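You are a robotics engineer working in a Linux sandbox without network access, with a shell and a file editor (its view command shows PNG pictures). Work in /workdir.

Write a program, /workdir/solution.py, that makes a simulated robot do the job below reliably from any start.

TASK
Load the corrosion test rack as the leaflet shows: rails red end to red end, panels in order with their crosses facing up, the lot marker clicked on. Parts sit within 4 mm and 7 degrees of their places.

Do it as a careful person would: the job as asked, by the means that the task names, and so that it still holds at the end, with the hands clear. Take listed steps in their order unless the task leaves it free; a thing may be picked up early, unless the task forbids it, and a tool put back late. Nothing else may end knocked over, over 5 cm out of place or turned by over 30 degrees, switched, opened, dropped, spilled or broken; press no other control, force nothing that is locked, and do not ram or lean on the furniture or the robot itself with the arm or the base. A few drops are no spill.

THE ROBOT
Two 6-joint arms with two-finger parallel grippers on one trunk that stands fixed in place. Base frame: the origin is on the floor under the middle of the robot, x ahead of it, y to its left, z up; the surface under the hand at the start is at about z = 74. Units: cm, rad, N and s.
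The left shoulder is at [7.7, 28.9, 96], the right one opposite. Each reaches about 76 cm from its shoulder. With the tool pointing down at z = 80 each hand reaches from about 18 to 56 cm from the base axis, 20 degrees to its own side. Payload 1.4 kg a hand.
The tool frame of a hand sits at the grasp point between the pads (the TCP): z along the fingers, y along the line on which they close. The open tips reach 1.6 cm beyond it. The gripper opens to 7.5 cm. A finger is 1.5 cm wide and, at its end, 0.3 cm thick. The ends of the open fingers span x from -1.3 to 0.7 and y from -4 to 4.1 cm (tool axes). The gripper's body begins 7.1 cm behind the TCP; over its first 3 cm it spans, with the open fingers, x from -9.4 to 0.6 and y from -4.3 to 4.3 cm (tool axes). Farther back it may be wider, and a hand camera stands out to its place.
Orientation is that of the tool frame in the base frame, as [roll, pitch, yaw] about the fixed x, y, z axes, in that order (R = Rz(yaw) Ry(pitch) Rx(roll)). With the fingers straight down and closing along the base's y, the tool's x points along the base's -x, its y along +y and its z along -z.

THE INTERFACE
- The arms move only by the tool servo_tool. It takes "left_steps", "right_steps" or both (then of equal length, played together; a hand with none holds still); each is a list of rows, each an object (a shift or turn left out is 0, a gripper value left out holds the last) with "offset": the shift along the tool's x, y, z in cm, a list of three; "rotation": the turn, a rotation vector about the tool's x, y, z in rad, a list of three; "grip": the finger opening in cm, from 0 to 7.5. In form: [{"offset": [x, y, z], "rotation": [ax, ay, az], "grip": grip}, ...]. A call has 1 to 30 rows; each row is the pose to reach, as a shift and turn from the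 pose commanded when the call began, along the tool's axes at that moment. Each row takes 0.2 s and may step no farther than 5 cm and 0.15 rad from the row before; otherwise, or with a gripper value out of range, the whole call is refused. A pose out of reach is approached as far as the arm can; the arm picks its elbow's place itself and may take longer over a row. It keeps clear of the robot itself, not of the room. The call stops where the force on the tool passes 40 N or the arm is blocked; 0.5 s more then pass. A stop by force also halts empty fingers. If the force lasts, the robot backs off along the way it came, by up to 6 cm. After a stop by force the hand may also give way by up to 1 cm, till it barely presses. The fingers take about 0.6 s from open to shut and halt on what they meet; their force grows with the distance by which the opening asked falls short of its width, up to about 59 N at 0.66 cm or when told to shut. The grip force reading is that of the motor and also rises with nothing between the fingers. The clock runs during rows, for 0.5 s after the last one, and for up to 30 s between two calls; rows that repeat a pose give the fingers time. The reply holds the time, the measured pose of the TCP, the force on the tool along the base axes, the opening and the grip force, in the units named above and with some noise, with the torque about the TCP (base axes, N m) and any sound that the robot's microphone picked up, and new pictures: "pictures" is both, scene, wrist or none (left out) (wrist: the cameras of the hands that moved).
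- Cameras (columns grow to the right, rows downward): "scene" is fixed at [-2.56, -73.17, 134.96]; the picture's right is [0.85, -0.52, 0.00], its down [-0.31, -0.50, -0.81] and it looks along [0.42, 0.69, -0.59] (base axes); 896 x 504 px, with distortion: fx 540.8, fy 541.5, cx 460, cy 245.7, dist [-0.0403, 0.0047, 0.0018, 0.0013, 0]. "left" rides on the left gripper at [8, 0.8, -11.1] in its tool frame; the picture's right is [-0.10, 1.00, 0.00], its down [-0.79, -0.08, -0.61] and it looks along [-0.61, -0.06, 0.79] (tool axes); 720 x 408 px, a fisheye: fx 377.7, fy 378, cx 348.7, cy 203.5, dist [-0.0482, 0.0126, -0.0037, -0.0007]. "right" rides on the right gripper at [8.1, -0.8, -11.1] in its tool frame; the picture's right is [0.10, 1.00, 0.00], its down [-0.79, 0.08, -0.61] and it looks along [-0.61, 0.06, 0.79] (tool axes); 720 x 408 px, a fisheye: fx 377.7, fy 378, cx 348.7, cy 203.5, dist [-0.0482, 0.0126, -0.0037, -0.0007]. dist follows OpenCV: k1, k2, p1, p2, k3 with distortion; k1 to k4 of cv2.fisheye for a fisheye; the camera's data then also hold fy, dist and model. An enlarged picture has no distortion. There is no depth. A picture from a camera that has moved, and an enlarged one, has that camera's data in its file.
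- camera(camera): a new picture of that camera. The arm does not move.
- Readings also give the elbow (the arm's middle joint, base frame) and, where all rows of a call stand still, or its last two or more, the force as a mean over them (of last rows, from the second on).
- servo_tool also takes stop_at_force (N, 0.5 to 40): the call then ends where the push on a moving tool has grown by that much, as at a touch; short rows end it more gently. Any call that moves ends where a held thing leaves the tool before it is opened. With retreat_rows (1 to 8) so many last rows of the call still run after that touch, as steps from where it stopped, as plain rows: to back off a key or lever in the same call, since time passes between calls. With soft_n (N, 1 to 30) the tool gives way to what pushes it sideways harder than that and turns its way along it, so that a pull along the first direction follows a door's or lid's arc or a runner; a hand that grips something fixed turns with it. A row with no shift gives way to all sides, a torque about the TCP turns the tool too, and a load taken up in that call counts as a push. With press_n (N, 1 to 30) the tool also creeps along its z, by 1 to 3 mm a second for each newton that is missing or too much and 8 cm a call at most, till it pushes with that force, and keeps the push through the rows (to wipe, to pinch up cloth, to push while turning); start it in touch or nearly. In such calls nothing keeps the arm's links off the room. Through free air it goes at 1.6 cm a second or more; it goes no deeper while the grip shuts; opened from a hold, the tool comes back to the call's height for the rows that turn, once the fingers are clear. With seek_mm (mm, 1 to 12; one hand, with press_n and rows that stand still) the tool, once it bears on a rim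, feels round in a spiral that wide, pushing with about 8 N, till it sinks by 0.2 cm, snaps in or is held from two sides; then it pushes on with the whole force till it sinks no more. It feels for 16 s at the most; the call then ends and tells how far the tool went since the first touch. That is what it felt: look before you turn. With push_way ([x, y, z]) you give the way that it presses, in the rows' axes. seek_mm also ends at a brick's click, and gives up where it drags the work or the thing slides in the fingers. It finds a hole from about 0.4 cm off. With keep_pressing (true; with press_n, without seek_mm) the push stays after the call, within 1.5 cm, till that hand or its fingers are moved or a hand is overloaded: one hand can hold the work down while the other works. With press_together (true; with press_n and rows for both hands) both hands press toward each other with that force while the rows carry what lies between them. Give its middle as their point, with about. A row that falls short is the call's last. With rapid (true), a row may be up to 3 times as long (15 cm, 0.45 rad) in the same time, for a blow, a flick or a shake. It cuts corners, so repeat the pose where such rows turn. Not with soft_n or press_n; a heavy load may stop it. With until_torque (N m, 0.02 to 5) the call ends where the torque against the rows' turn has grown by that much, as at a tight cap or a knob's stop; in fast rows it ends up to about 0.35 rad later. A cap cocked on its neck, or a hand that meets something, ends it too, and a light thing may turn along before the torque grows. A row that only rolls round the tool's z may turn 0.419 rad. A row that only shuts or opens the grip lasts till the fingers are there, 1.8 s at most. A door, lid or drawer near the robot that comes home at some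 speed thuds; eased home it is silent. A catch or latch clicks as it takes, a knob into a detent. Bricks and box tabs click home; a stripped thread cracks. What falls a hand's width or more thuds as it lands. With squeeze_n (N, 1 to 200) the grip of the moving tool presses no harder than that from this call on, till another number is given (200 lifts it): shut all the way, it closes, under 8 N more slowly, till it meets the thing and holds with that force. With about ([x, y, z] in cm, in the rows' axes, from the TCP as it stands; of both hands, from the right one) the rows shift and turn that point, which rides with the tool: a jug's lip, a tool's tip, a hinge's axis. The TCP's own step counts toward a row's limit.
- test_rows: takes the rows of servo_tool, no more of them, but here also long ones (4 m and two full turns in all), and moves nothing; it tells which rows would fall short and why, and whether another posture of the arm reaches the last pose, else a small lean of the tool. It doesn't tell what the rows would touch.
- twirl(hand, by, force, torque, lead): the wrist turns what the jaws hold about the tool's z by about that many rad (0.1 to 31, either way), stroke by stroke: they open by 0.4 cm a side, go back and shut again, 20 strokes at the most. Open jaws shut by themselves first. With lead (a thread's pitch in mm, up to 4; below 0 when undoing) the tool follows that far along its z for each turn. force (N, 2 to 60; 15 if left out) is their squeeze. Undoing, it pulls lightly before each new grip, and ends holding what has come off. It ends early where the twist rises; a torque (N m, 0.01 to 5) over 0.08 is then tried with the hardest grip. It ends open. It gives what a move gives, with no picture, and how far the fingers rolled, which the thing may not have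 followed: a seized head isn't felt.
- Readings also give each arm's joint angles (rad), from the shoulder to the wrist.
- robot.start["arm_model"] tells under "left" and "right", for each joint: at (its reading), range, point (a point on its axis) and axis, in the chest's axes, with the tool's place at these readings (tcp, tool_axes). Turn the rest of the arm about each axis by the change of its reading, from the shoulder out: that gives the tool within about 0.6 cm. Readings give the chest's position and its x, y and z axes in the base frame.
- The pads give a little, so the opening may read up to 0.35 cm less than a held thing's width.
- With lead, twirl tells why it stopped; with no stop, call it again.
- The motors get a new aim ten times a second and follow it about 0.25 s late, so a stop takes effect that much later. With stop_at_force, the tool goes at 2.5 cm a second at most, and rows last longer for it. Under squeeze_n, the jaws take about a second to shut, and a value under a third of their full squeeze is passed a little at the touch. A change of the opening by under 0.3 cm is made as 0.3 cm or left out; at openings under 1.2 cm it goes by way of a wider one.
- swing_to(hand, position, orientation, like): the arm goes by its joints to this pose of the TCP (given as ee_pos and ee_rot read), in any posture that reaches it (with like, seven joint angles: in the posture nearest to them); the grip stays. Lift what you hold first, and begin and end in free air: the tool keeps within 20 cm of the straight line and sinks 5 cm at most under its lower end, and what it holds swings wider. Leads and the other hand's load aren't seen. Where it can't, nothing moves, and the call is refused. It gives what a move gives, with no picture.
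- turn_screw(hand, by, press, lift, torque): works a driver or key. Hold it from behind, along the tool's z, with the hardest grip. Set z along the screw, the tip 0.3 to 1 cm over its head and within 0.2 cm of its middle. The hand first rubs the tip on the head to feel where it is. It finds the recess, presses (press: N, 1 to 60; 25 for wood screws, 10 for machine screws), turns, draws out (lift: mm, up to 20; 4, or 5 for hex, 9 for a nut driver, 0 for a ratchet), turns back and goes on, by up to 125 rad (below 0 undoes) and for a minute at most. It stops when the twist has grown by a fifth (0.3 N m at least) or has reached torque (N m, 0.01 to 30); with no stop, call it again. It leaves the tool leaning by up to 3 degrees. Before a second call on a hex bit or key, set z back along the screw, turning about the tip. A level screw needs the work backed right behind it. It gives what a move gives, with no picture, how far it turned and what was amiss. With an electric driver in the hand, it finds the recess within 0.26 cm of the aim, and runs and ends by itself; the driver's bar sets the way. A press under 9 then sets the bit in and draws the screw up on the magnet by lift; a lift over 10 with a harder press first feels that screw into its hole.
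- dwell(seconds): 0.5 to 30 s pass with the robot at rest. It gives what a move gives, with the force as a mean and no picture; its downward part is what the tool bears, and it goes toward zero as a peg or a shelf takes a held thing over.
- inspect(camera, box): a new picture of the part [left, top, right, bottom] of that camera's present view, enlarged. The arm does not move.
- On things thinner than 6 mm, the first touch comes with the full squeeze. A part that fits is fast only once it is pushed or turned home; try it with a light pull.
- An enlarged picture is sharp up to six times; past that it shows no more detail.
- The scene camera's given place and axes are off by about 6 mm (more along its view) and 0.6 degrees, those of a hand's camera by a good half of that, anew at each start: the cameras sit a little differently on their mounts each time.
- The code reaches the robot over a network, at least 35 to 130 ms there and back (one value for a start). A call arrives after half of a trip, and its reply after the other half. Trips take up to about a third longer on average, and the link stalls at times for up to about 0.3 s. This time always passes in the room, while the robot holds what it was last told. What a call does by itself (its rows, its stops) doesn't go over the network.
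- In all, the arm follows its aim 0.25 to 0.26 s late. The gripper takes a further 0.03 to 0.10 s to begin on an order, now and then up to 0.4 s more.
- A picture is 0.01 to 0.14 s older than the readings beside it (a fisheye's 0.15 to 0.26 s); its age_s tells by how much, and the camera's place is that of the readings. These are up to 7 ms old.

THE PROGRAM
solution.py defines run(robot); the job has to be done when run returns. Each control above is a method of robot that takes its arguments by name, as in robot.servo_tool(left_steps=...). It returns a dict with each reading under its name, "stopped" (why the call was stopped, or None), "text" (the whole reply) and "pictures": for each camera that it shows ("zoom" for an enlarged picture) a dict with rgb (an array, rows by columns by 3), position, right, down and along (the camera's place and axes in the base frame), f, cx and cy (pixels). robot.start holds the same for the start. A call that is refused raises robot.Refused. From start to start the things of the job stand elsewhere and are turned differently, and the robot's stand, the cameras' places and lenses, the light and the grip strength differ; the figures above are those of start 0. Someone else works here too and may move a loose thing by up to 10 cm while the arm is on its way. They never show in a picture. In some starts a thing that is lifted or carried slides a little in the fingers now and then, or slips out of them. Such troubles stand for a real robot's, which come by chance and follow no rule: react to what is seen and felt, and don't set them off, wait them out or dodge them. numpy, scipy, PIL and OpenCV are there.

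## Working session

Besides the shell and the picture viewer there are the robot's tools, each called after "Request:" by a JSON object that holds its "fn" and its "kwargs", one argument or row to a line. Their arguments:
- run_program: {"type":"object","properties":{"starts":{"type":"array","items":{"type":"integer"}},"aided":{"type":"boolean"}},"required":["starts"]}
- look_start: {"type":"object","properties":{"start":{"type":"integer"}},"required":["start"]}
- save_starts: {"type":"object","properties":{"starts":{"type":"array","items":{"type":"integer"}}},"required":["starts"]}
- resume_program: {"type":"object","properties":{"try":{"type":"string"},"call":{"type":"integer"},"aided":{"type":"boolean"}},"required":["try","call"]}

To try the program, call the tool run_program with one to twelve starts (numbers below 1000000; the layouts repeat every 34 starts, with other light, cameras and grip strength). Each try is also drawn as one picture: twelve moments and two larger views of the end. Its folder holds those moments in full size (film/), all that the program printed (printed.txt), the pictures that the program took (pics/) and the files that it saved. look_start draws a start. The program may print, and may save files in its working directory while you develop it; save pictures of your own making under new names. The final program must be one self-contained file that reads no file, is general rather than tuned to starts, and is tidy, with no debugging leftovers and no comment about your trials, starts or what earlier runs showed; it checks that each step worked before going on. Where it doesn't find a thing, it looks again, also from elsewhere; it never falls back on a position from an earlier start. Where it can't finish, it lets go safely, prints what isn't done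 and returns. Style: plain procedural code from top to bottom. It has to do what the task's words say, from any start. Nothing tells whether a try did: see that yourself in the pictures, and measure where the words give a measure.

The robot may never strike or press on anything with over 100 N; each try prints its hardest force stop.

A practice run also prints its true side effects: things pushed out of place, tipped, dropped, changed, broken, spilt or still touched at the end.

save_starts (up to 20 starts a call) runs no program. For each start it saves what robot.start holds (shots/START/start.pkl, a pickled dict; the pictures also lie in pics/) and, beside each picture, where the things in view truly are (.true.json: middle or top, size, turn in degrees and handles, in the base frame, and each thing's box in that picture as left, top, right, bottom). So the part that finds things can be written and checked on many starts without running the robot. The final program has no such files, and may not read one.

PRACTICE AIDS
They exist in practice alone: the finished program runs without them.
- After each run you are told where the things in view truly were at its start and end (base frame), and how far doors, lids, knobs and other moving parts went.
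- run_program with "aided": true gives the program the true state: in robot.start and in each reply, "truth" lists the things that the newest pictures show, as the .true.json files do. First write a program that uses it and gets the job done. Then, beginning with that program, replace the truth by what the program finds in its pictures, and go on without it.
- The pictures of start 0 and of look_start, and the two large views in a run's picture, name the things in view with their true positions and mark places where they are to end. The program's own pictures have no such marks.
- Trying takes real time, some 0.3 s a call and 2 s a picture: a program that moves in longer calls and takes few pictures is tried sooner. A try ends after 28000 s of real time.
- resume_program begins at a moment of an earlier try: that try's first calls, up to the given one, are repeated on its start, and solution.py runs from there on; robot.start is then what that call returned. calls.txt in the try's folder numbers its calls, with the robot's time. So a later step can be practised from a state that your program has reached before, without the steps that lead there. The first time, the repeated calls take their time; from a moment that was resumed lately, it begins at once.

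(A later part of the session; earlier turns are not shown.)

```bash
cd /workdir && awk '$1+0>53 && $1+0<190' runs/047_start239/log.txt | sed 's/ cpu.*//' | tr -s ' ' | cut -c1-170 | head -130
```

```text
 53.8 servo right 17 F [-3.1 -0.3 0.5] op 2.62 lag [ 0.05 0.04 0.02 0.13 0.15 -0. ]
 53.8 locate right 0.52 [-0.73 0.67 0.45 0.46 -3.26 -0.21]
 53.8 locate right 0.52 [-0.75 0.67 0.48 0.44 -3.41 -0.2 ]
 53.8 locate right 0.79 [-0.67 0.73 -0.25 0.09 -1.42 -0.13]
 53.8 snap 5 look right
 53.8 match first rail edges 0.72 0.73 239.0 colours 0.92 24 [-0.26 0.12 -0. -0.01 -0.01 0.09]
 56.5 servo right 5 F [-5.4 -1.5 0.2] op 2.62 lag [-0.05 -0.01 -0.01 -0.15 0.05 -0.07]
 56.5 locate right 0.62 [-0.08 0.03 0.11 0.18 -0.33 0.3 ]
 56.5 snap 6 look right
 56.5 match first rail edges 0.72 0.74 182.0 colours 0.95 21 [-0.01 -0.01 0.01 0. 0. 0.12]
 58.3 servo right 3 F [2. 0.2 0. ] op 2.62 lag [-0.03 -0.01 -0.01 -0.05 -0.11 0. ]
 59.6 servo right 3 F [-3.8 -1.5 1.1] op 2.62 lag [-0.02 0. 0.02 -0.05 -0.11 0.04]
 61.0 servo right 3 F [-1.5 -0.6 0.8] op 2.62 lag [-0.04 0.02 0.1 -0.04 -0.28 0.03]
 62.4 servo right 3 F [-0.6 0. 1.9] op 2.62 lag [ 0.03 0.02 0.12 0.02 -0.22 -0.04]
 63.8 servo right 3 F [-4.1 -1. 0.7] op 2.62 lag [ 0.01 -0.02 0.03 -0.15 -0.17 0.01]
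 63.8 locate right 0.62 [-0.01 -0. 0.03 0.35 0.06 -0.05]
 63.8 locate right 0.62 [-0.02 -0.51 0.02 0.56 0.09 -0.13]
 63.8 locate right 0.77 [ 0. 0. 0.01 -0.1 0.13 -0.08]
 63.8 snap 7 look right
 63.8 match first rail edges 0.66 0.69 149.0 colours 0.78 18 [0.01 0.02 0. 0.01 0. 0.05]
 63.8 closing first rail [0.02 0.25 0.06 5.58 0.25 1.37]
 66.3 grip right 0 None op 0.74 F [-0.9 -0.1 0.3] 51.5
 69.1 servo right 10 F [ 1.6 0.3 -1.9] op 0.74 lag [-0.06 -0. -0.3 0.05 0.24 0.14]
 69.1 locate right 0.65 [ 0.05 -0.21 -0.08 -0.27 -0.28 -0.1 ]
 69.1 snap 8 look right
 69.1 match first rail edges 0.72 0.75 85.0 colours 0.65 17 [-0. -0.02 0.01 -0.01 -0. -0.01]
 69.1 hold first rail [ 0.01 -0. 0.04 -0. 0.24 0.01] there [True] 1
 69.1 STEP first rail place right 0.6 None 
 76.1 servo right 28 F [ 9.2 5.5 -0.2] op 0.74 lag [ 0.07 -0.02 -0.1 0.23 0.13 -0.15]
 78.5 servo right 8 F [0.4 0.4 1.4] op 0.74 lag [-0.02 -0.02 0.02 0.51 0.07 -0.23]
 78.5 locate right 0.73 [ 0.11 -0.63 0.09 -0.72 -0.85 0.05]
 78.5 snap 9 look right
 78.5 match first rail edges 0.7 0.76 85.0 colours 0.59 17 [0. 0. 0.01 0.03 0.01 0.03]
 78.5 hold first rail [ 0.01 -0. 0.03 -0. 0.22 -0.03] there [True] 1
 78.5 match base edges 0.73 0.73 214.0 colours 1.0 25 [-0. 0. -0.04 -0.87 0.23 0.03]
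 78.5 stage 0 [0.92 0.11 2.85] [ 1. -2.74 -0.11] error 0.94
 80.4 servo right 3 F [-0.8 -0.2 0.7] op 0.74 lag [ 0.08 -0.06 0.07 -0.05 -0.2 -0.14]
 80.4 locate right 0.72 [-0.01 0.13 -0. -0.08 0.09 0.2 ]
 80.4 snap 10 look right
 87.3 servo left 28 F [ 0. -0.3 1.5] op 7.5 lag [-0.01 -0.05 0.03 -0.1 0. -0.17]
 88.8 servo left 4 F [0.6 0.3 1.8] op 7.5 lag [-0.02 0.02 0.06 0.04 0.03 -0.31]
 88.8 locate left 0.67 [ 0.28 0.2 -1.05 1.43 0.07 0.39]
 88.8 snap 11 look left
 88.8 zoom left 0.49 [-0.03 -0.06 -0.02]
 88.8 snap 12 zoom left
 88.8 match first rail edges 0.67 0.69 80.0 colours 0.59 17 [ 0.01 0.01 0.01 -0. 0.02 0.02]
 88.8 match first rail edges 0.56 0.68 386.0 colours 0.87 111 [-0.01 0.36 0.13 -0.22 0.02 -0.07]
 88.8 hold first rail [-0.34 -0. -0.21 -0.11 0.44 -0. ] there [True, True] 2
 88.8 match base edges 0.62 0.6 726.0 colours 1.0 103 [ 0.01 0.3 0. 0. 0. -0.06]
 97.3 servo left 28 F [-0.5 -1.6 -1.4] op 7.5 lag [ 0.09 0.01 0. 0.01 -0.13 0.13]
 98.8 servo left 4 F [-1.6 -2.5 -0.6] op 7.5 lag [ 0.07 0.05 -0.03 0.2 -0.09 0.22]
 98.8 stage 1 [-0.14 0. 1.3 ] [-0.09 -0.46 0.04] error 0.14
 100.0 servo right 2 F [0.6 0.5 1.3] op 0.74 lag [-0.05 0.01 0.08 -0.35 -0.01 0.09]
 101.0 servo right 1 F [1.2 0.3 1. ] op 0.74 lag [ 0.02 -0.02 -0.03 0.11 0.11 -0.05]
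 102.0 servo right 1 F [-2.8 -1.3 0. ] op 0.74 lag [-0.02 -0.02 0.05 0.16 0.17 0.05]
 102.0 locate right 0.76 [ 0. 0.27 -0.02 -0.05 0.08 -0.05]
 102.0 snap 13 look right
 102.0 match first rail edges 0.68 0.75 80.0 colours 0.56 16 [ 0. -0.01 -0. -0. 0.01 0.01]
 102.0 hold first rail [-0.33 -0.01 -0.21 -0.01 0.44 -0.01] there [True] 1
 102.0 match base edges 0.72 0.72 224.0 colours 1.0 27 [ 0. 0.01 0. 0. 0. -0.08]
 102.0 stage 2 [-0.23 -0.03 0.02] [-0.17 0.1 0.11] error 0.23
 103.6 servo right 2 F [ 0.9 0.7 -1.9] op 0.74 lag [-0.02 0.02 -0.28 0.1 0.16 -0.06]
 104.6 servo right 1 F [-2.9 -1. -1.5] op 0.74 lag [ 0.01 -0. 0.01 0.1 0.15 -0.06]
 105.5 servo right 1 F [ 1.2 1.4 -0.7] op 0.74 lag [ 0.03 0.05 0.04 -0.01 -0.24 0.08]
 105.5 locate right 0.76 [ 0. -0.01 -0. -0.01 0.03 -0.05]
 105.5 snap 14 look right
 105.5 match first rail edges 0.69 0.77 80.0 colours 0.56 16 [ 0. -0.01 -0. -0.02 0.01 0.01]
 105.5 hold first rail [-0.33 -0.01 -0.2 -0.01 0.46 -0.01] there [True] 1
 105.5 match base edges 0.73 0.73 234.0 colours 1.0 27 [-0.01 0.01 0. 0. 0. -0. ]
 105.5 stage 3 [-0.02 0.04 0.03] [ 0.2 -0.04 0.04] error 0.05
 107.2 servo right 2 F [-1.2 -0.4 2.3] op 0.74 lag [ 0.01 -0. 0.08 -0.14 -0.1 0.02]
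 108.5 servo right 3 F [-1.7 -0.5 5.8] op 0.74 lag [ 0.02 -0.28 0.45 -0.95 -0.27 0.05]
 108.5 locate right 0.77 [-0.05 0.02 0.11 -0.04 -0.16 0.12]
 108.5 snap 15 look right
 108.5 match first rail edges 0.68 0.76 80.0 colours 0.5 16 [ 0.01 0. 0. -0.02 0.02 -0. ]
 108.5 hold first rail [-0.33 -0.01 -0.2 -0.02 0.48 -0. ] there [True] 1
 108.5 match base edges 0.73 0.73 224.0 colours 1.0 25 [-0. 0.01 0. 0. 0. -0.04]
 108.5 inserted [-0.01 -0.02 2.3 ] [0.45 2.4 0.17]
 111.2 servo right 7 F [ 2.8 2.6 -0.2] op 0.74 lag [-0.04 0.02 -0.11 0.29 0.01 -0.07]
 111.2 SETBACK the first rail did not go in
 111.2 STEP first rail place right 0.8 None 
 112.5 servo right 2 F [-4.5 -3. -0.1] op 0.74 lag [ 0.06 -0.02 0.04 0.02 -0.17 0.09]
 112.5 locate right 0.75 [ 0.06 0.03 -0.1 0.15 -0.13 -0.19]
 112.5 snap 16 look right
 112.5 match first rail edges 0.7 0.77 77.6 colours 0.56 16 [ 0. -0.01 -0. -0.02 0.02 0.01]
 112.5 hold first rail [-0.32 -0.01 -0.2 -0.01 0.5 -0.01] there [True] 1
 112.5 match base edges 0.71 0.71 220.4 colours 1.0 28 [-0. 0.02 0. 0. 0. -0.01]
 112.5 stage 0 [-0.15 0.15 2.63] [ 0.3 3.57 -0.09] error 0.22
 114.2 servo right 2 F [-4.7 -3.7 -0.5] op 0.74 lag [-0.07 0.05 -0.03 0.22 0. -0.08]
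 114.2 locate right 0.75 [-0.02 -0.02 -0.04 0. -0. -0.08]
 114.2 snap 17 look right
 121.3 servo left 28 F [-2.5 3.2 -0.2] op 7.5 lag [-0.07 -0.04 0.1 0.02 0.14 0.08]
 124.3 servo left 11 F [0.7 2.5 1.1] op 7.5 lag [-0.1 0.03 -0.09 0.02 -0.02 -0.21]
 124.3 locate left 0.69 [ 0.25 -0.07 -0.69 -0.3 -0.5 -1.54]
 124.3 snap 18 look left
 124.3 zoom left 0.64 [ 0.06 -0.01 -0.13]
 124.3 snap 19 zoom left
 124.3 match first rail edges 0.7 0.78 82.6 colours 0.62 16 [-0. -0.01 -0. -0.01 0. 0.01]
 124.3 match first rail edges 0.72 0.81 339.0 colours 0.85 112 [-0.01 -0.4 0.01 0.07 -0.01 0.02]
 124.3 hold first rail [ 0.08 0.01 -0.07 -0.01 0.45 -0.02] there [True, True] 2
 124.3 match base edges 0.74 0.74 583.0 colours 1.0 91 [-0.03 0.01 0. 0. 0. 0.15]
 132.6 servo left 28 F [2.1 0.9 1. ] op 7.5 lag [-0.12 0.04 0.03 0.24 -0.17 -0.26]
 135.2 servo left 9 F [0.9 1.4 0.9] op 7.5 lag [-0.07 0.05 -0.03 0.05 0.35 0.24]
 135.2 stage 1 [ 0.38 -0.06 1.1 ] [ 0.03 0.17 -0.28] error 0.4
 136.2 servo right 1 F [-3.5 -3. 0.4] op 0.74 lag [0.09 0.03 0.04 0.05 0.16 0.05]
 137.1 servo right 1 F [ 3.8 3.4 -0.1] op 0.74 lag [-0.08 -0.05 -0.12 -0. -0. 0.04]
 138.1 servo right 1 F [ 0.8 -0.3 -0.4] op 0.74 lag [-0.01 -0.01 0.08 0.06 -0.11 -0.09]
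 138.1 locate right 0.79 [-0.04 0.02 -0.02 0.03 0. 0.16]
 138.1 snap 20 look right
 138.1 match first rail edges 0.73 0.78 87.0 colours 0.59 17 [0. 0.01 0.01 0.02 0.01 0.01]
 138.1 hold first rail [ 0.07 -0.01 -0.09 -0.01 0.43 -0.02] there [True] 1
 138.1 match base edges 0.72 0.72 228.0 colours 1.0 25 [ 0.01 0. 0. 0. 0. -0.1 ]
 138.1 stage 2 [-0.01 -0.04 0.08] [0.12 0.11 0.16] error 0.07
 139.8 servo right 2 F [ 1.1 -0.1 0.3] op 0.74 lag [ 0.01 0.06 0.06 0.06 -0.17 0.18]
 141.2 servo right 3 F [-4.2 -2.7 1.3] op 0.74 lag [0.05 0.03 0.03 0.06 0.05 0.17]
 142.5 servo right 3 F [-5.1 -3.9 0.8] op 0.74 lag [ 0.07 -0.03 -0.03 -0.14 0.26 0.27]
 143.7 servo right 2 F [ 4.9 2.9 -1. ] op 0.74 lag [ 0.03 -0.16 -0.01 -0.78 -0.25 0.13]
 144.9 servo right 2 F [3.9 2.4 0.3] op 0.74 lag [-0.03 -0.14 0.03 -0.68 -0.15 0.02]
 146.1 servo right 2 F [-7. -3.4 0.7] op 0.74 lag [ 0.01 -0.13 0.11 -0.69 -0.21 0.04]
 147.3 servo right 2 F [ 2.2 1.1 -0.1] op 0.74 lag [ 0.03 -0.02 -0. -0.52 -0.26 0.05]
 148.4 servo right 2 F [-1. 0.5 0.5] op 0.74 lag [ 0.07 -0.05 0.09 -0.41 -0.31 -0.05]
 149.6 servo right 2 F [-1.4 0.4 0.7] op 0.74 lag [ 0.04 -0.03 0.11 -0.29 -0.31 0.06]
 149.6 locate right 0.79 [-0.03 0.06 0.02 -0.1 -0.12 -0.11]
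 149.6 snap 21 look right
 149.6 match first rail edges 0.75 0.81 87.0 colours 0.59 17 [ 0. -0.01 0.02 0.06 0.01 0.01]
 149.6 hold first rail [ 0.08 -0. -0.1 -0. 0.37 -0.01] there [True] 1
 149.6 match base edges 0.77 0.77 203.0 colours 1.0 21 [ 0.01 0.01 0. 0. 0. -0.08]
 149.6 inserted [0.01 0.02 0.06] [ 0.44 -0.33 0.01]
 151.7 grip right 1.45 None op 1.44 F [ 1.4 1.8 -0.8] 0.1
 153.2 servo right 4 F [5.1 3.1 0.3] op 1.44 lag [ 0.08 -0.02 -0.09 0. 0. 0. ]
```

```bash
cd /workdir && cat src/80_job.py
```

```text
# ---------------------------------------------------------------- handling the parts

ENTRY = {'rail': RACK_TOP - RACK_FLOOR, 'panel': 1.72, 'marker': 1.0}  # how deep a part goes in
CAUGHT = 0.68  # a part that stops this far above its seat has not gone in
MAX_SETBACKS = 9  # for each part


def raised(pose, height):
    return shifted(pose, height * way_out(pose))


def carry_to(name, pose, step=1.5, **options):
    return move_line(THINGS[name]['hand'], pose @ inv(THINGS[name]['hold']), step, **options)


def close_on(hand, name, grasp, width, least=0):
    """Shuts the fingers, to no less than the given opening, on a thing, which lines up with their pads."""
    thing = THINGS[name]
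    hold = between_pads(inv(tool_pose(hand)) @ thing['pose'], grasp)
    log('closing', name, change_of(np.eye(4), inv(tool_pose(hand)) @ thing['pose'] @ grasp) * [1, 1, 1, 57, 57, 57])  #DBG
    set_grip(hand, least, 6)
    if is_empty(hand, width) or ARMS[hand]['opening'] > width + 0.25:
        set_grip(hand, wide_opening(width), 4)
        if thing['hand']:
            raise Stuck('the fingers missed the ' + name)
        lose(name, 'the fingers missed the %s')
    thing.update(hand=hand, width=width, seated=False, askew=False, grasp=grasp, hold=hold)
    carry_along()


def let_go(hand):
    thing = THINGS[load_of(hand)]
    way = way_off(thing['pose'], tool_pose(hand))
    set_grip(hand, release_opening(thing['width']), 4)
    thing['hand'] = None
    for height in (2.5, HOVER - 2.5):
        move_line(hand, shifted(tool_pose(hand), height * way), 0.8)


def pick(name, hand, grasp, lean, width):
    thing = THINGS[name]
    planned, way = thing['pose'], way_off(thing['pose'] @ lean, thing['pose'] @ lean @ grasp)
    lowest = -0.12 if thing['kind'] == 'panel' and abs(planned[2, 0]) > 0.9 else 0

    def tool_at(height):
        return shifted(thing['pose'] @ lean @ grasp, height * way)

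    set_grip(hand, wide_opening(width))
    travel(hand, tool_at(HOVER))
    for stage in range(3):
        view = look(hand)
        if stage == 2:
            examine(name, [view])
        elif is_gone(name, view):
            lose(name)
        if stage == 0:
            notice_changes(view)
            read_marks([view], thing)
        distance, angle = apart(planned, thing['pose'])
        if distance > 1 or angle > 0.25:
            raise Stuck('the %s lies otherwise than thought' % name)
        if stage == 0:
            move_line(hand, tool_at(2.5), 0.7, share=0.4)
        elif stage == 1 and not feel_along(hand, [tool_at(0)], 0.5 + 0.1 * min(STATE['setbacks'], 2)):
            raise Stuck('the hand met something above the ' + name)
    if apart(tool_pose(hand), tool_at(lowest))[0] > 0.11:
        move_line(hand, tool_at(lowest))
    close_on(hand, name, lean @ grasp if np.allclose(lean[2, 2], 1) else grasp, width)
    if name == 'base':  # it is heavy, and is lifted so little that it cannot drop out of the fingers
        carry_to(name, raised(level(thing['pose']), 1), 0.4)
    else:
        move_line(hand, shifted(tool_pose(hand), HOVER * way), 0.6)
    check_hold(name, [look(hand)])


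def rail_way(seat, hold, hand):
    """A rail has little play along its length: one end goes in first and slides up to the wall, then the other follows."""
    ways = []
    for end in (1, -1):
        corner = frame((10 * end, 0, 0.6))
        tilted = [frame((x * end, 0, z)) @ corner @ frame(turn=tilt * end * Y) @ inv(corner) for x, z, tilt in
                  ((-0.3, 2.25, 0.06), (-0.3, 1.25, 0.06), (0.27, 1.25, 0.06), (0.25, 1.25, 0), (0.2, 1.0, 0), (0.03, 0.7, 0), (0, -0.05, 0))]
        ways.append(np.array(tilted))
    return sorted(ways, key=lambda way: -solve(hand, seat @ way @ inv(hold))[1].min())[STATE['setbacks'] % 2]


def feel_round(name, seat):
    """Where a part has come down on the rim of its peg or slot, tries it at places round about until it slides home.

    A slanting hand slips forward as it bears on the peg, so the places for the marker lie a little behind."""
    thing = THINGS[name]
    hand, entry, steps = thing['hand'], ENTRY[thing['kind']], np.arange(10)[:, None]
    if name == 'marker':
        offsets = -0.1 * tool_pose(hand)[:3, 2] * (1, 1, 0) + 0.08 * np.sqrt(steps) * (np.cos(2.4 * steps) * X + np.sin(2.4 * steps) * Y)
    else:
        offsets = np.outer((0.28, -0.28, 0.56, -0.56), thing['pose'][:3, 0])
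    for offset in offsets:
        if (inv(THINGS['base']['pose'] @ seat) @ thing['pose'])[2, 3] > CAUGHT:
            log('peck', (inv(THINGS['base']['pose'] @ seat) @ thing['pose'])[:3, 3], offset)  #DBG
            carry_to(name, raised(shifted(THINGS['base']['pose'] @ seat, offset), entry + 1.1), 0.5, share=0)
            if name != 'marker':
                examine('base', [look(hand)])
            place = shifted(THINGS['base']['pose'] @ seat, offset)
            for height in (0.7, 0.3):
                carry_to(name, raised(place, entry + height), 0.5, share=0.4)
            feel_along(hand, [place @ inv(thing['hold'])], 0.35)


def insert(name, hand, goal, final):
    """Lines a held part up over a place on the base, by eye, and lowers it in by feel."""
    thing = THINGS[name]
    kind, seat, planned = thing['kind'], inv(THINGS['base']['pose']) @ goal, goal @ inv(thing['hold'])
    way = rail_way(goal, thing['hold'], hand) if kind == 'rail' else frame(np.outer([ENTRY[kind] + 0.4, -0.05], Z))
    edge = thing['shape']['points'][thing['shape']['points'][:, 2] < thing['shape']['points'][:, 2].min() + 0.01]

    def target(offset=np.eye(4)):
        return THINGS['base']['pose'] @ seat @ offset

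    travel(hand, raised(goal, HOVER) @ inv(thing['hold']))
    for stage in range(6):
        views = [look(hand)]
        if stage == 1 or check_hold(name, views) is False and stage == 0:
            views += side_views(thing) or close_up(STATE['scene'], middle_of(thing) - 2 * Z, 11)
            there = check_hold(name, views)
            if there is False and STATE['setbacks'] < 3:
                raise Stuck('cannot make out how the %s sits in the fingers' % name)
            if there and kind == 'panel':
                read_marks(views[1:], thing)
                make_sure_of(name, 1)
        if is_gone('base', *views):
            lose('base')
        park(OTHER[hand])
        if stage == 0:
            notice_changes(views[0])
        distance, angle = apart(planned, target() @ inv(thing['hold']))
        if distance > 0.8 or angle > 0.1:
            raise Stuck('the %s or the base has shifted' % name)
        miss = inv(target(way[0])) @ thing['pose']
        error = norm((apply(miss, edge) - edge)[:, :2], axis=1).max()
        log('stage', stage, miss[:3, 3], turn_of(miss) * 57, 'error', error)  #DBG
        if stage >= 2 and error < 0.07 + 0.02 * (stage - 2):
            break
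        for height in (1.2,) if stage == 0 else (0.7, 0.35, 0):
            carry_to(name, raised(target(way[0]), height), 0.7, share=0.4)
    STATE['clicked'] = STATE['clicked'] and name != 'marker'
    feel_along(hand, [target(offset) @ inv(thing['hold']) for offset in way[1:]], steer=goal[:3, 1] * (kind == 'panel'))
    if kind == 'marker' or kind == 'panel' and STATE['setbacks'] > 1:
        feel_round(name, seat)
    views = [look(hand)]
    check_hold(name, views)
    examine('base', views)
    miss = inv(target()) @ thing['pose']
    log('inserted', miss[:3, 3], turn_of(miss) * 57)  #DBG
    if miss[2, 3] > CAUGHT:
        carry_to(name, raised(thing['pose'], 3), 0.5)
        raise Stuck('the %s did not go in' % name)
    sag = frame(turn=-SAG * Y * (kind == 'panel') * np.sign(seat[0, 0]))
    thing.update(seated=final, seat=seat @ sag, pose=target(sag))
    let_go(hand)
    if final and not check_seat(name, [look(hand)] + close_up(STATE['scene'], middle_of(thing), 11)):
        check_seat(name, side_views(thing))


def check_seat(name, views):
    """Checks that a part sits in its place; if not, it counts as loose again. Tells whether the views showed it well."""
    thing, fits = THINGS[name], []
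    if not views:
        return False
    examine('base', views)
    for shift, turn in ((0.12, 0.01 if name in RAILS else 0.03), (0.5, 0.04 if name in RAILS else 0.12)):
        motion, found, counts, left = fit(views, [thing], middle_of(thing), doubt_of(shift, turn))
        fits.append((found[0] * min(1, counts[0] / 15), counts[0], motion @ thing['pose']))
    seen = dict(thing)
    there = believe(views, seen, *fits)
    lean = norm(np.cross(seen['pose'][:3, 2], thing['pose'][:3, 2]))
    log('seat check', name, there, middle_of(seen) - middle_of(thing), lean * 57, 'spread', spread_of(thing, left), len(views))  #DBG
    if there is False:
        lose(name)
    miss, spread = (middle_of(seen) - middle_of(thing)) @ THINGS['base']['pose'][:3, :3], spread_of(thing, left)
    plain = there and spread < 0.15
    if name in PANELS:  # a panel has play across the rack
        miss[1] += thing['seat'][1, 3]
        thing['seat'][1, 3] = miss[1] if plain else thing['seat'][1, 3]
    if norm(miss) > max(0.38, 2 * spread) or lean > max(0.08, 0.45 * spread):
        thing.update(seated=False, pose=seen['pose'])
        raise Stuck('the %s does not sit right' % name)
    return plain


def click_marker():
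    """Pushes the marker home with shut fingertips, a little harder each time, until it is heard to click."""
    marker = THINGS['marker']
    hand, slant = fingertips_on('marker', [middle_of(marker) + 1.3 * Z])

    def tips_at(height):
        return shifted(slant, middle_of(marker) + (1.3 + height) * Z)

    park(OTHER[hand])
    set_grip(hand, 0, 4)
    travel(hand, tips_at(4))
    for height in (1.0, 0.3):
        check_seat('marker', [look(hand)])
        move_line(hand, tips_at(height), 0.5, share=0.4)
    resting = ARMS[hand]['force'][2]
    for step in [0.6] + [0.3] * 15:
        drift = (tool_pose(hand) - tips_at(0))[:3, 3] * (1, 1, 0)
        free = follow(hand, line(ARMS[hand]['order'], shifted(ARMS[hand]['order'], -0.5 * drift - step * Z), 0.15), 0)
        if STATE['clicked'] or not free or ARMS[hand]['force'][2] - resting > 35:
            break
    move_line(hand, tips_at(0.5), 0.3, share=0)
    move_line(hand, tips_at(HOVER), 0.8)
    check_seat('marker', [look(hand)])
    if not STATE['clicked']:
        raise Stuck('the marker did not click')


def drag(name):
    """Draws a lying part clear under the fingertips, if there is a way to."""
    thing, shift = THINGS[name], way_to_drag(name)
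    if shift is None:
        return
    middle = middle_of(thing)
    height = 1 / np.abs(thing['pose'][2, :3] / boxes_of(thing['kind'], thing['pose'])[0][1]).max()
    hand, slant = fingertips_on(name, [middle + height * Z, middle + height * Z + shift])
    park(OTHER[hand])
    set_grip(hand, 0, 4)
    travel(hand, shifted(slant, middle + (height + 4) * Z))
    for gap in (1.0, 0.3):
        if is_gone(name, look(hand)):
            lose(name)
        move_line(hand, shifted(slant, middle_of(thing) + (height + gap) * Z), 0.5, share=0.4)
    start, resting = tool_pose(hand), ARMS[hand]['force'][2]
    for depth in (0.9, 1.4, 1.9, 2.4):
        move_line(hand, shifted(start, -depth * Z), 0.3, share=0, stop_at_force=25)
        if ARMS[hand]['force'][2] - resting > 6:
            break
    move_line(hand, shifted(start, shift + 0.5 * unit(shift) - depth * Z), 0.3, share=0, stop_at_force=25)
    thing['pose'] = shifted(thing['pose'], (tool_pose(hand) - start)[:3, 3] * (1, 1, 0))
    log('dragged', shift, (tool_pose(hand) - start)[:3, 3], ARMS[hand]['force'])  #DBG
    for _ in range(2):
        move_line(hand, shifted(tool_pose(hand), 2.5 * Z), 0.8, share=0)


def set_down(name, hand, goal):
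    thing = THINGS[name]
    if name == 'base' and apart(thing['pose'], goal)[0] < 6:
        carry_to(name, raised(goal, 1), 0.5)
    else:
        travel(hand, raised(goal, HOVER) @ inv(thing['hold']))
    for height in (1.0, -0.05):
        view = look(hand)
        check_hold(name, [view])
        notice_changes(view)
        carry_to(name, raised(goal, height), 0.4, share=0.3 * (height > 0))
    let_go(hand)
    thing['pose'] = goal
    if is_gone(name, look(hand)):
        lose(name)


def put_down(hand):
    """Lowers a part, as it is held, on to a free spot of the board and lets it go."""
    name = load_of(hand)
    thing, spots = THINGS[name], apply(THINGS['board']['pose'], RANDOM.uniform((-13, -32, 0), (13, 32, 0), (600, 3)))
    poses = frame(turn=RANDOM.uniform(-np.pi, np.pi, (600, 1)) * Z) @ thing['pose']
    corners = apply(poses, thing['shape']['points'])
    poses = shifted(poses, spots + (0.1 - corners[..., 2].min(1, keepdims=True)) * Z - corners.mean(1) * (1, 1, 0))
    poses = poses[clear_on_board(name, poses, 1.5)]
    if len(poses):
        costs = reach_costs(hand, name, poses, inv(thing['hold'])[None], np.array([thing['width']]), release_opening)[:, 0]
        if np.isfinite(costs.min()):
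            goal = poses[(costs + 0.02 * apart(poses, thing['pose'])[0]).argmin()]
            travel(hand, raised(goal, HOVER) @ inv(thing['hold']))
            look(hand)
    feel_along(hand, [shifted(tool_pose(hand), (BOARD_Z - apply(thing['pose'], thing['shape']['points'])[:, 2].min()) * Z)])
    let_go(hand)


def hand_over(name, giver, meeting, grasp, width):
    thing, taker = THINGS[name], OTHER[giver]
    travel(giver, meeting @ inv(thing['hold']))
    check_hold(name, [look(giver)])
    set_grip(taker, wide_opening(width))
    travel(taker, thing['pose'] @ grasp @ frame(-HOVER * Z))
    for back in (2.5, 0, 0):
        view = look(taker)
        held = [thing] + [body for body in view['robot'] if body['name'] == giver + ' fingers']
        match = align_camera(view, 1.5 * (reading_doubt(taker) + reading_doubt(giver)), tool_pose(taker)[:3, 3], held)
        log(' meet', match, change_of(tool_pose(taker), view['pose'] @ inv(ARMS[taker]['mount'])) * [1, 1, 1, 57, 57, 57])  #DBG
        snap('meet', view)  #DBG
        if match > 0.3:
            learn_error(taker, view['pose'] @ inv(ARMS[taker]['mount']), 0)
            check_hold(name, [view])
        if not feel_along(taker, [thing['pose'] @ grasp @ frame(-back * Z)]):
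            raise Stuck('the hands met too early')
    old_width, least = thing['width'], max(width - 0.9, 0)  # should the part fall, the fingers must not catch the other hand
    close_on(taker, name, grasp, width, least)
    set_grip(giver, wide_opening(old_width), 4)
    move_line(giver, tool_pose(giver) @ frame(-HOVER * Z), 0.8)
    if is_empty(taker, width):
        lose(name, 'the %s fell between the hands')
    if least:
        set_grip(taker, 0)
    park(giver)
    check_hold(name, [look(taker)])


# ---------------------------------------------------------------- the job

def is_done(name):
    return is_seated(name) and (name != 'marker' or STATE['clicked'])


def most_urgent(due, held):
    """The thing to be handled next, and the poses to bring it to.

    Before the first rail goes in, the base has to stand firm and the marker must not teeter on the edge of the board."""
    marker = THINGS['marker']['pose'][:3, 3]
    preparing = not held and due == ORDER[0] and STATE['setbacks'] < 3
    if preparing and inset([marker])[0] < 0.4 and marker[2] > BOARD_Z + 0.5:
        return 'marker', places_aside('marker')
    if held == 'base' or preparing and not base_is_steady() and len(steady_poses()):
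        return 'base', steady_poses()
    if held not in (None, due):
        return held, places_aside(held)
    return due, THINGS['base']['pose'] @ seats_of(due)


def take_step(due):
    """Does the next step towards having a part in its seat."""
    held = load_of('left') or load_of('right')
    if held and THINGS[held]['askew']:
        put_down(THINGS[held]['hand'])
        lose(held)
    if missing():
        search()
    if THINGS[due]['seated']:
        return click_marker()
    name, goals = most_urgent(due, held)
    make_sure_of(name, 3)
    step = plan(name, goals)
    blocker = step is None and not THINGS[name]['hand'] and in_the_way(name, goals)
    if blocker:
        name, step = blocker, plan(blocker, places_aside(blocker))
    if step is None:
        if THINGS[name]['hand']:
            put_down(THINGS[name]['hand'])
        elif abs(THINGS[name]['pose'][2, 2]) < 0.9 or name == 'marker':
            drag(name)
        lose(name, 'there is no way to bring the %s to its place')
    log('STEP', name, step['do'], step['hand'], step['cost'], step.get('width'), step['grasp'][:3, 2:].T.ravel() if 'grasp' in step else '')  #DBG
    park(OTHER[step['hand']])
    final = name == due and step['do'] == 'place'
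    if step['do'] == 'pick':
        pick(name, step['hand'], step['grasp'], step['lean'], step['width'])
    elif step['do'] == 'hand over':
        hand_over(name, step['hand'], step['goal'], step['grasp'], step['width'])
    elif final or name in PANELS:
        insert(name, step['hand'], step['goal'], final)
    else:
        set_down(name, step['hand'], step['goal'])


def back_off():
    """After a setback: hands that are close to something rise clear."""
    for hand in HANDS:
        if free_space(hand, solve(hand, tool_pose(hand))[0][None])[0] < 1.5:
            move_line(hand, shifted(tool_pose(hand), 4 * Z), 0.7, stop_at_force=25)


def check_rack():
    """With the hands clear, looks whether every part is still in its place."""
    for hand in HANDS:
        park(hand)
    views = close_up(look('scene'), middle_of(THINGS['base']) + 3 * Z, 15)
    for name in ORDER:
        check_seat(name, views)


def load_rack():
    """Works through the parts in their order; after a setback it backs off, looks and plans anew."""
    setbacks, setback = dict.fromkeys(ORDER + (None,), 0), None
    while True:
        name = next((name for name in ORDER if not is_done(name)), None)
        STATE['setbacks'] = setbacks[name]
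        try:
            if setback:
                back_off()
            setback = None
            if name is None:
                return check_rack()
            take_step(name)
        except Stuck as reason:
            log('SETBACK', reason)  #DBG
            print('setback', name, reason)  #DBG
            setback = reason
            setbacks[name] += 1
            if setbacks[name] > MAX_SETBACKS:
                raise


def withdraw():
    """Puts down what is held and takes the hands clear."""
    for hand in HANDS:
        try:
            if load_of(hand):
                put_down(hand)
            back_off()
            park(hand)
        except Stuck as reason:
            print('The %s hand is not back at its side: %s.' % (hand, reason))


def run(robot):
    try:
        survey(robot)
        report()  #DBG
        load_rack()
    except Stuck as reason:
        print('Stopped: %s. Not done: %s.' % (reason, ', '.join(name for name in ORDER if not is_done(name)) or 'the last check'))
        if 'scene' in STATE:
            withdraw()
    report()  #DBG
```

```bash
cd /workdir && ./sm 047 239:10 239:11 239:12 239:15
```

```text
(no output)
```

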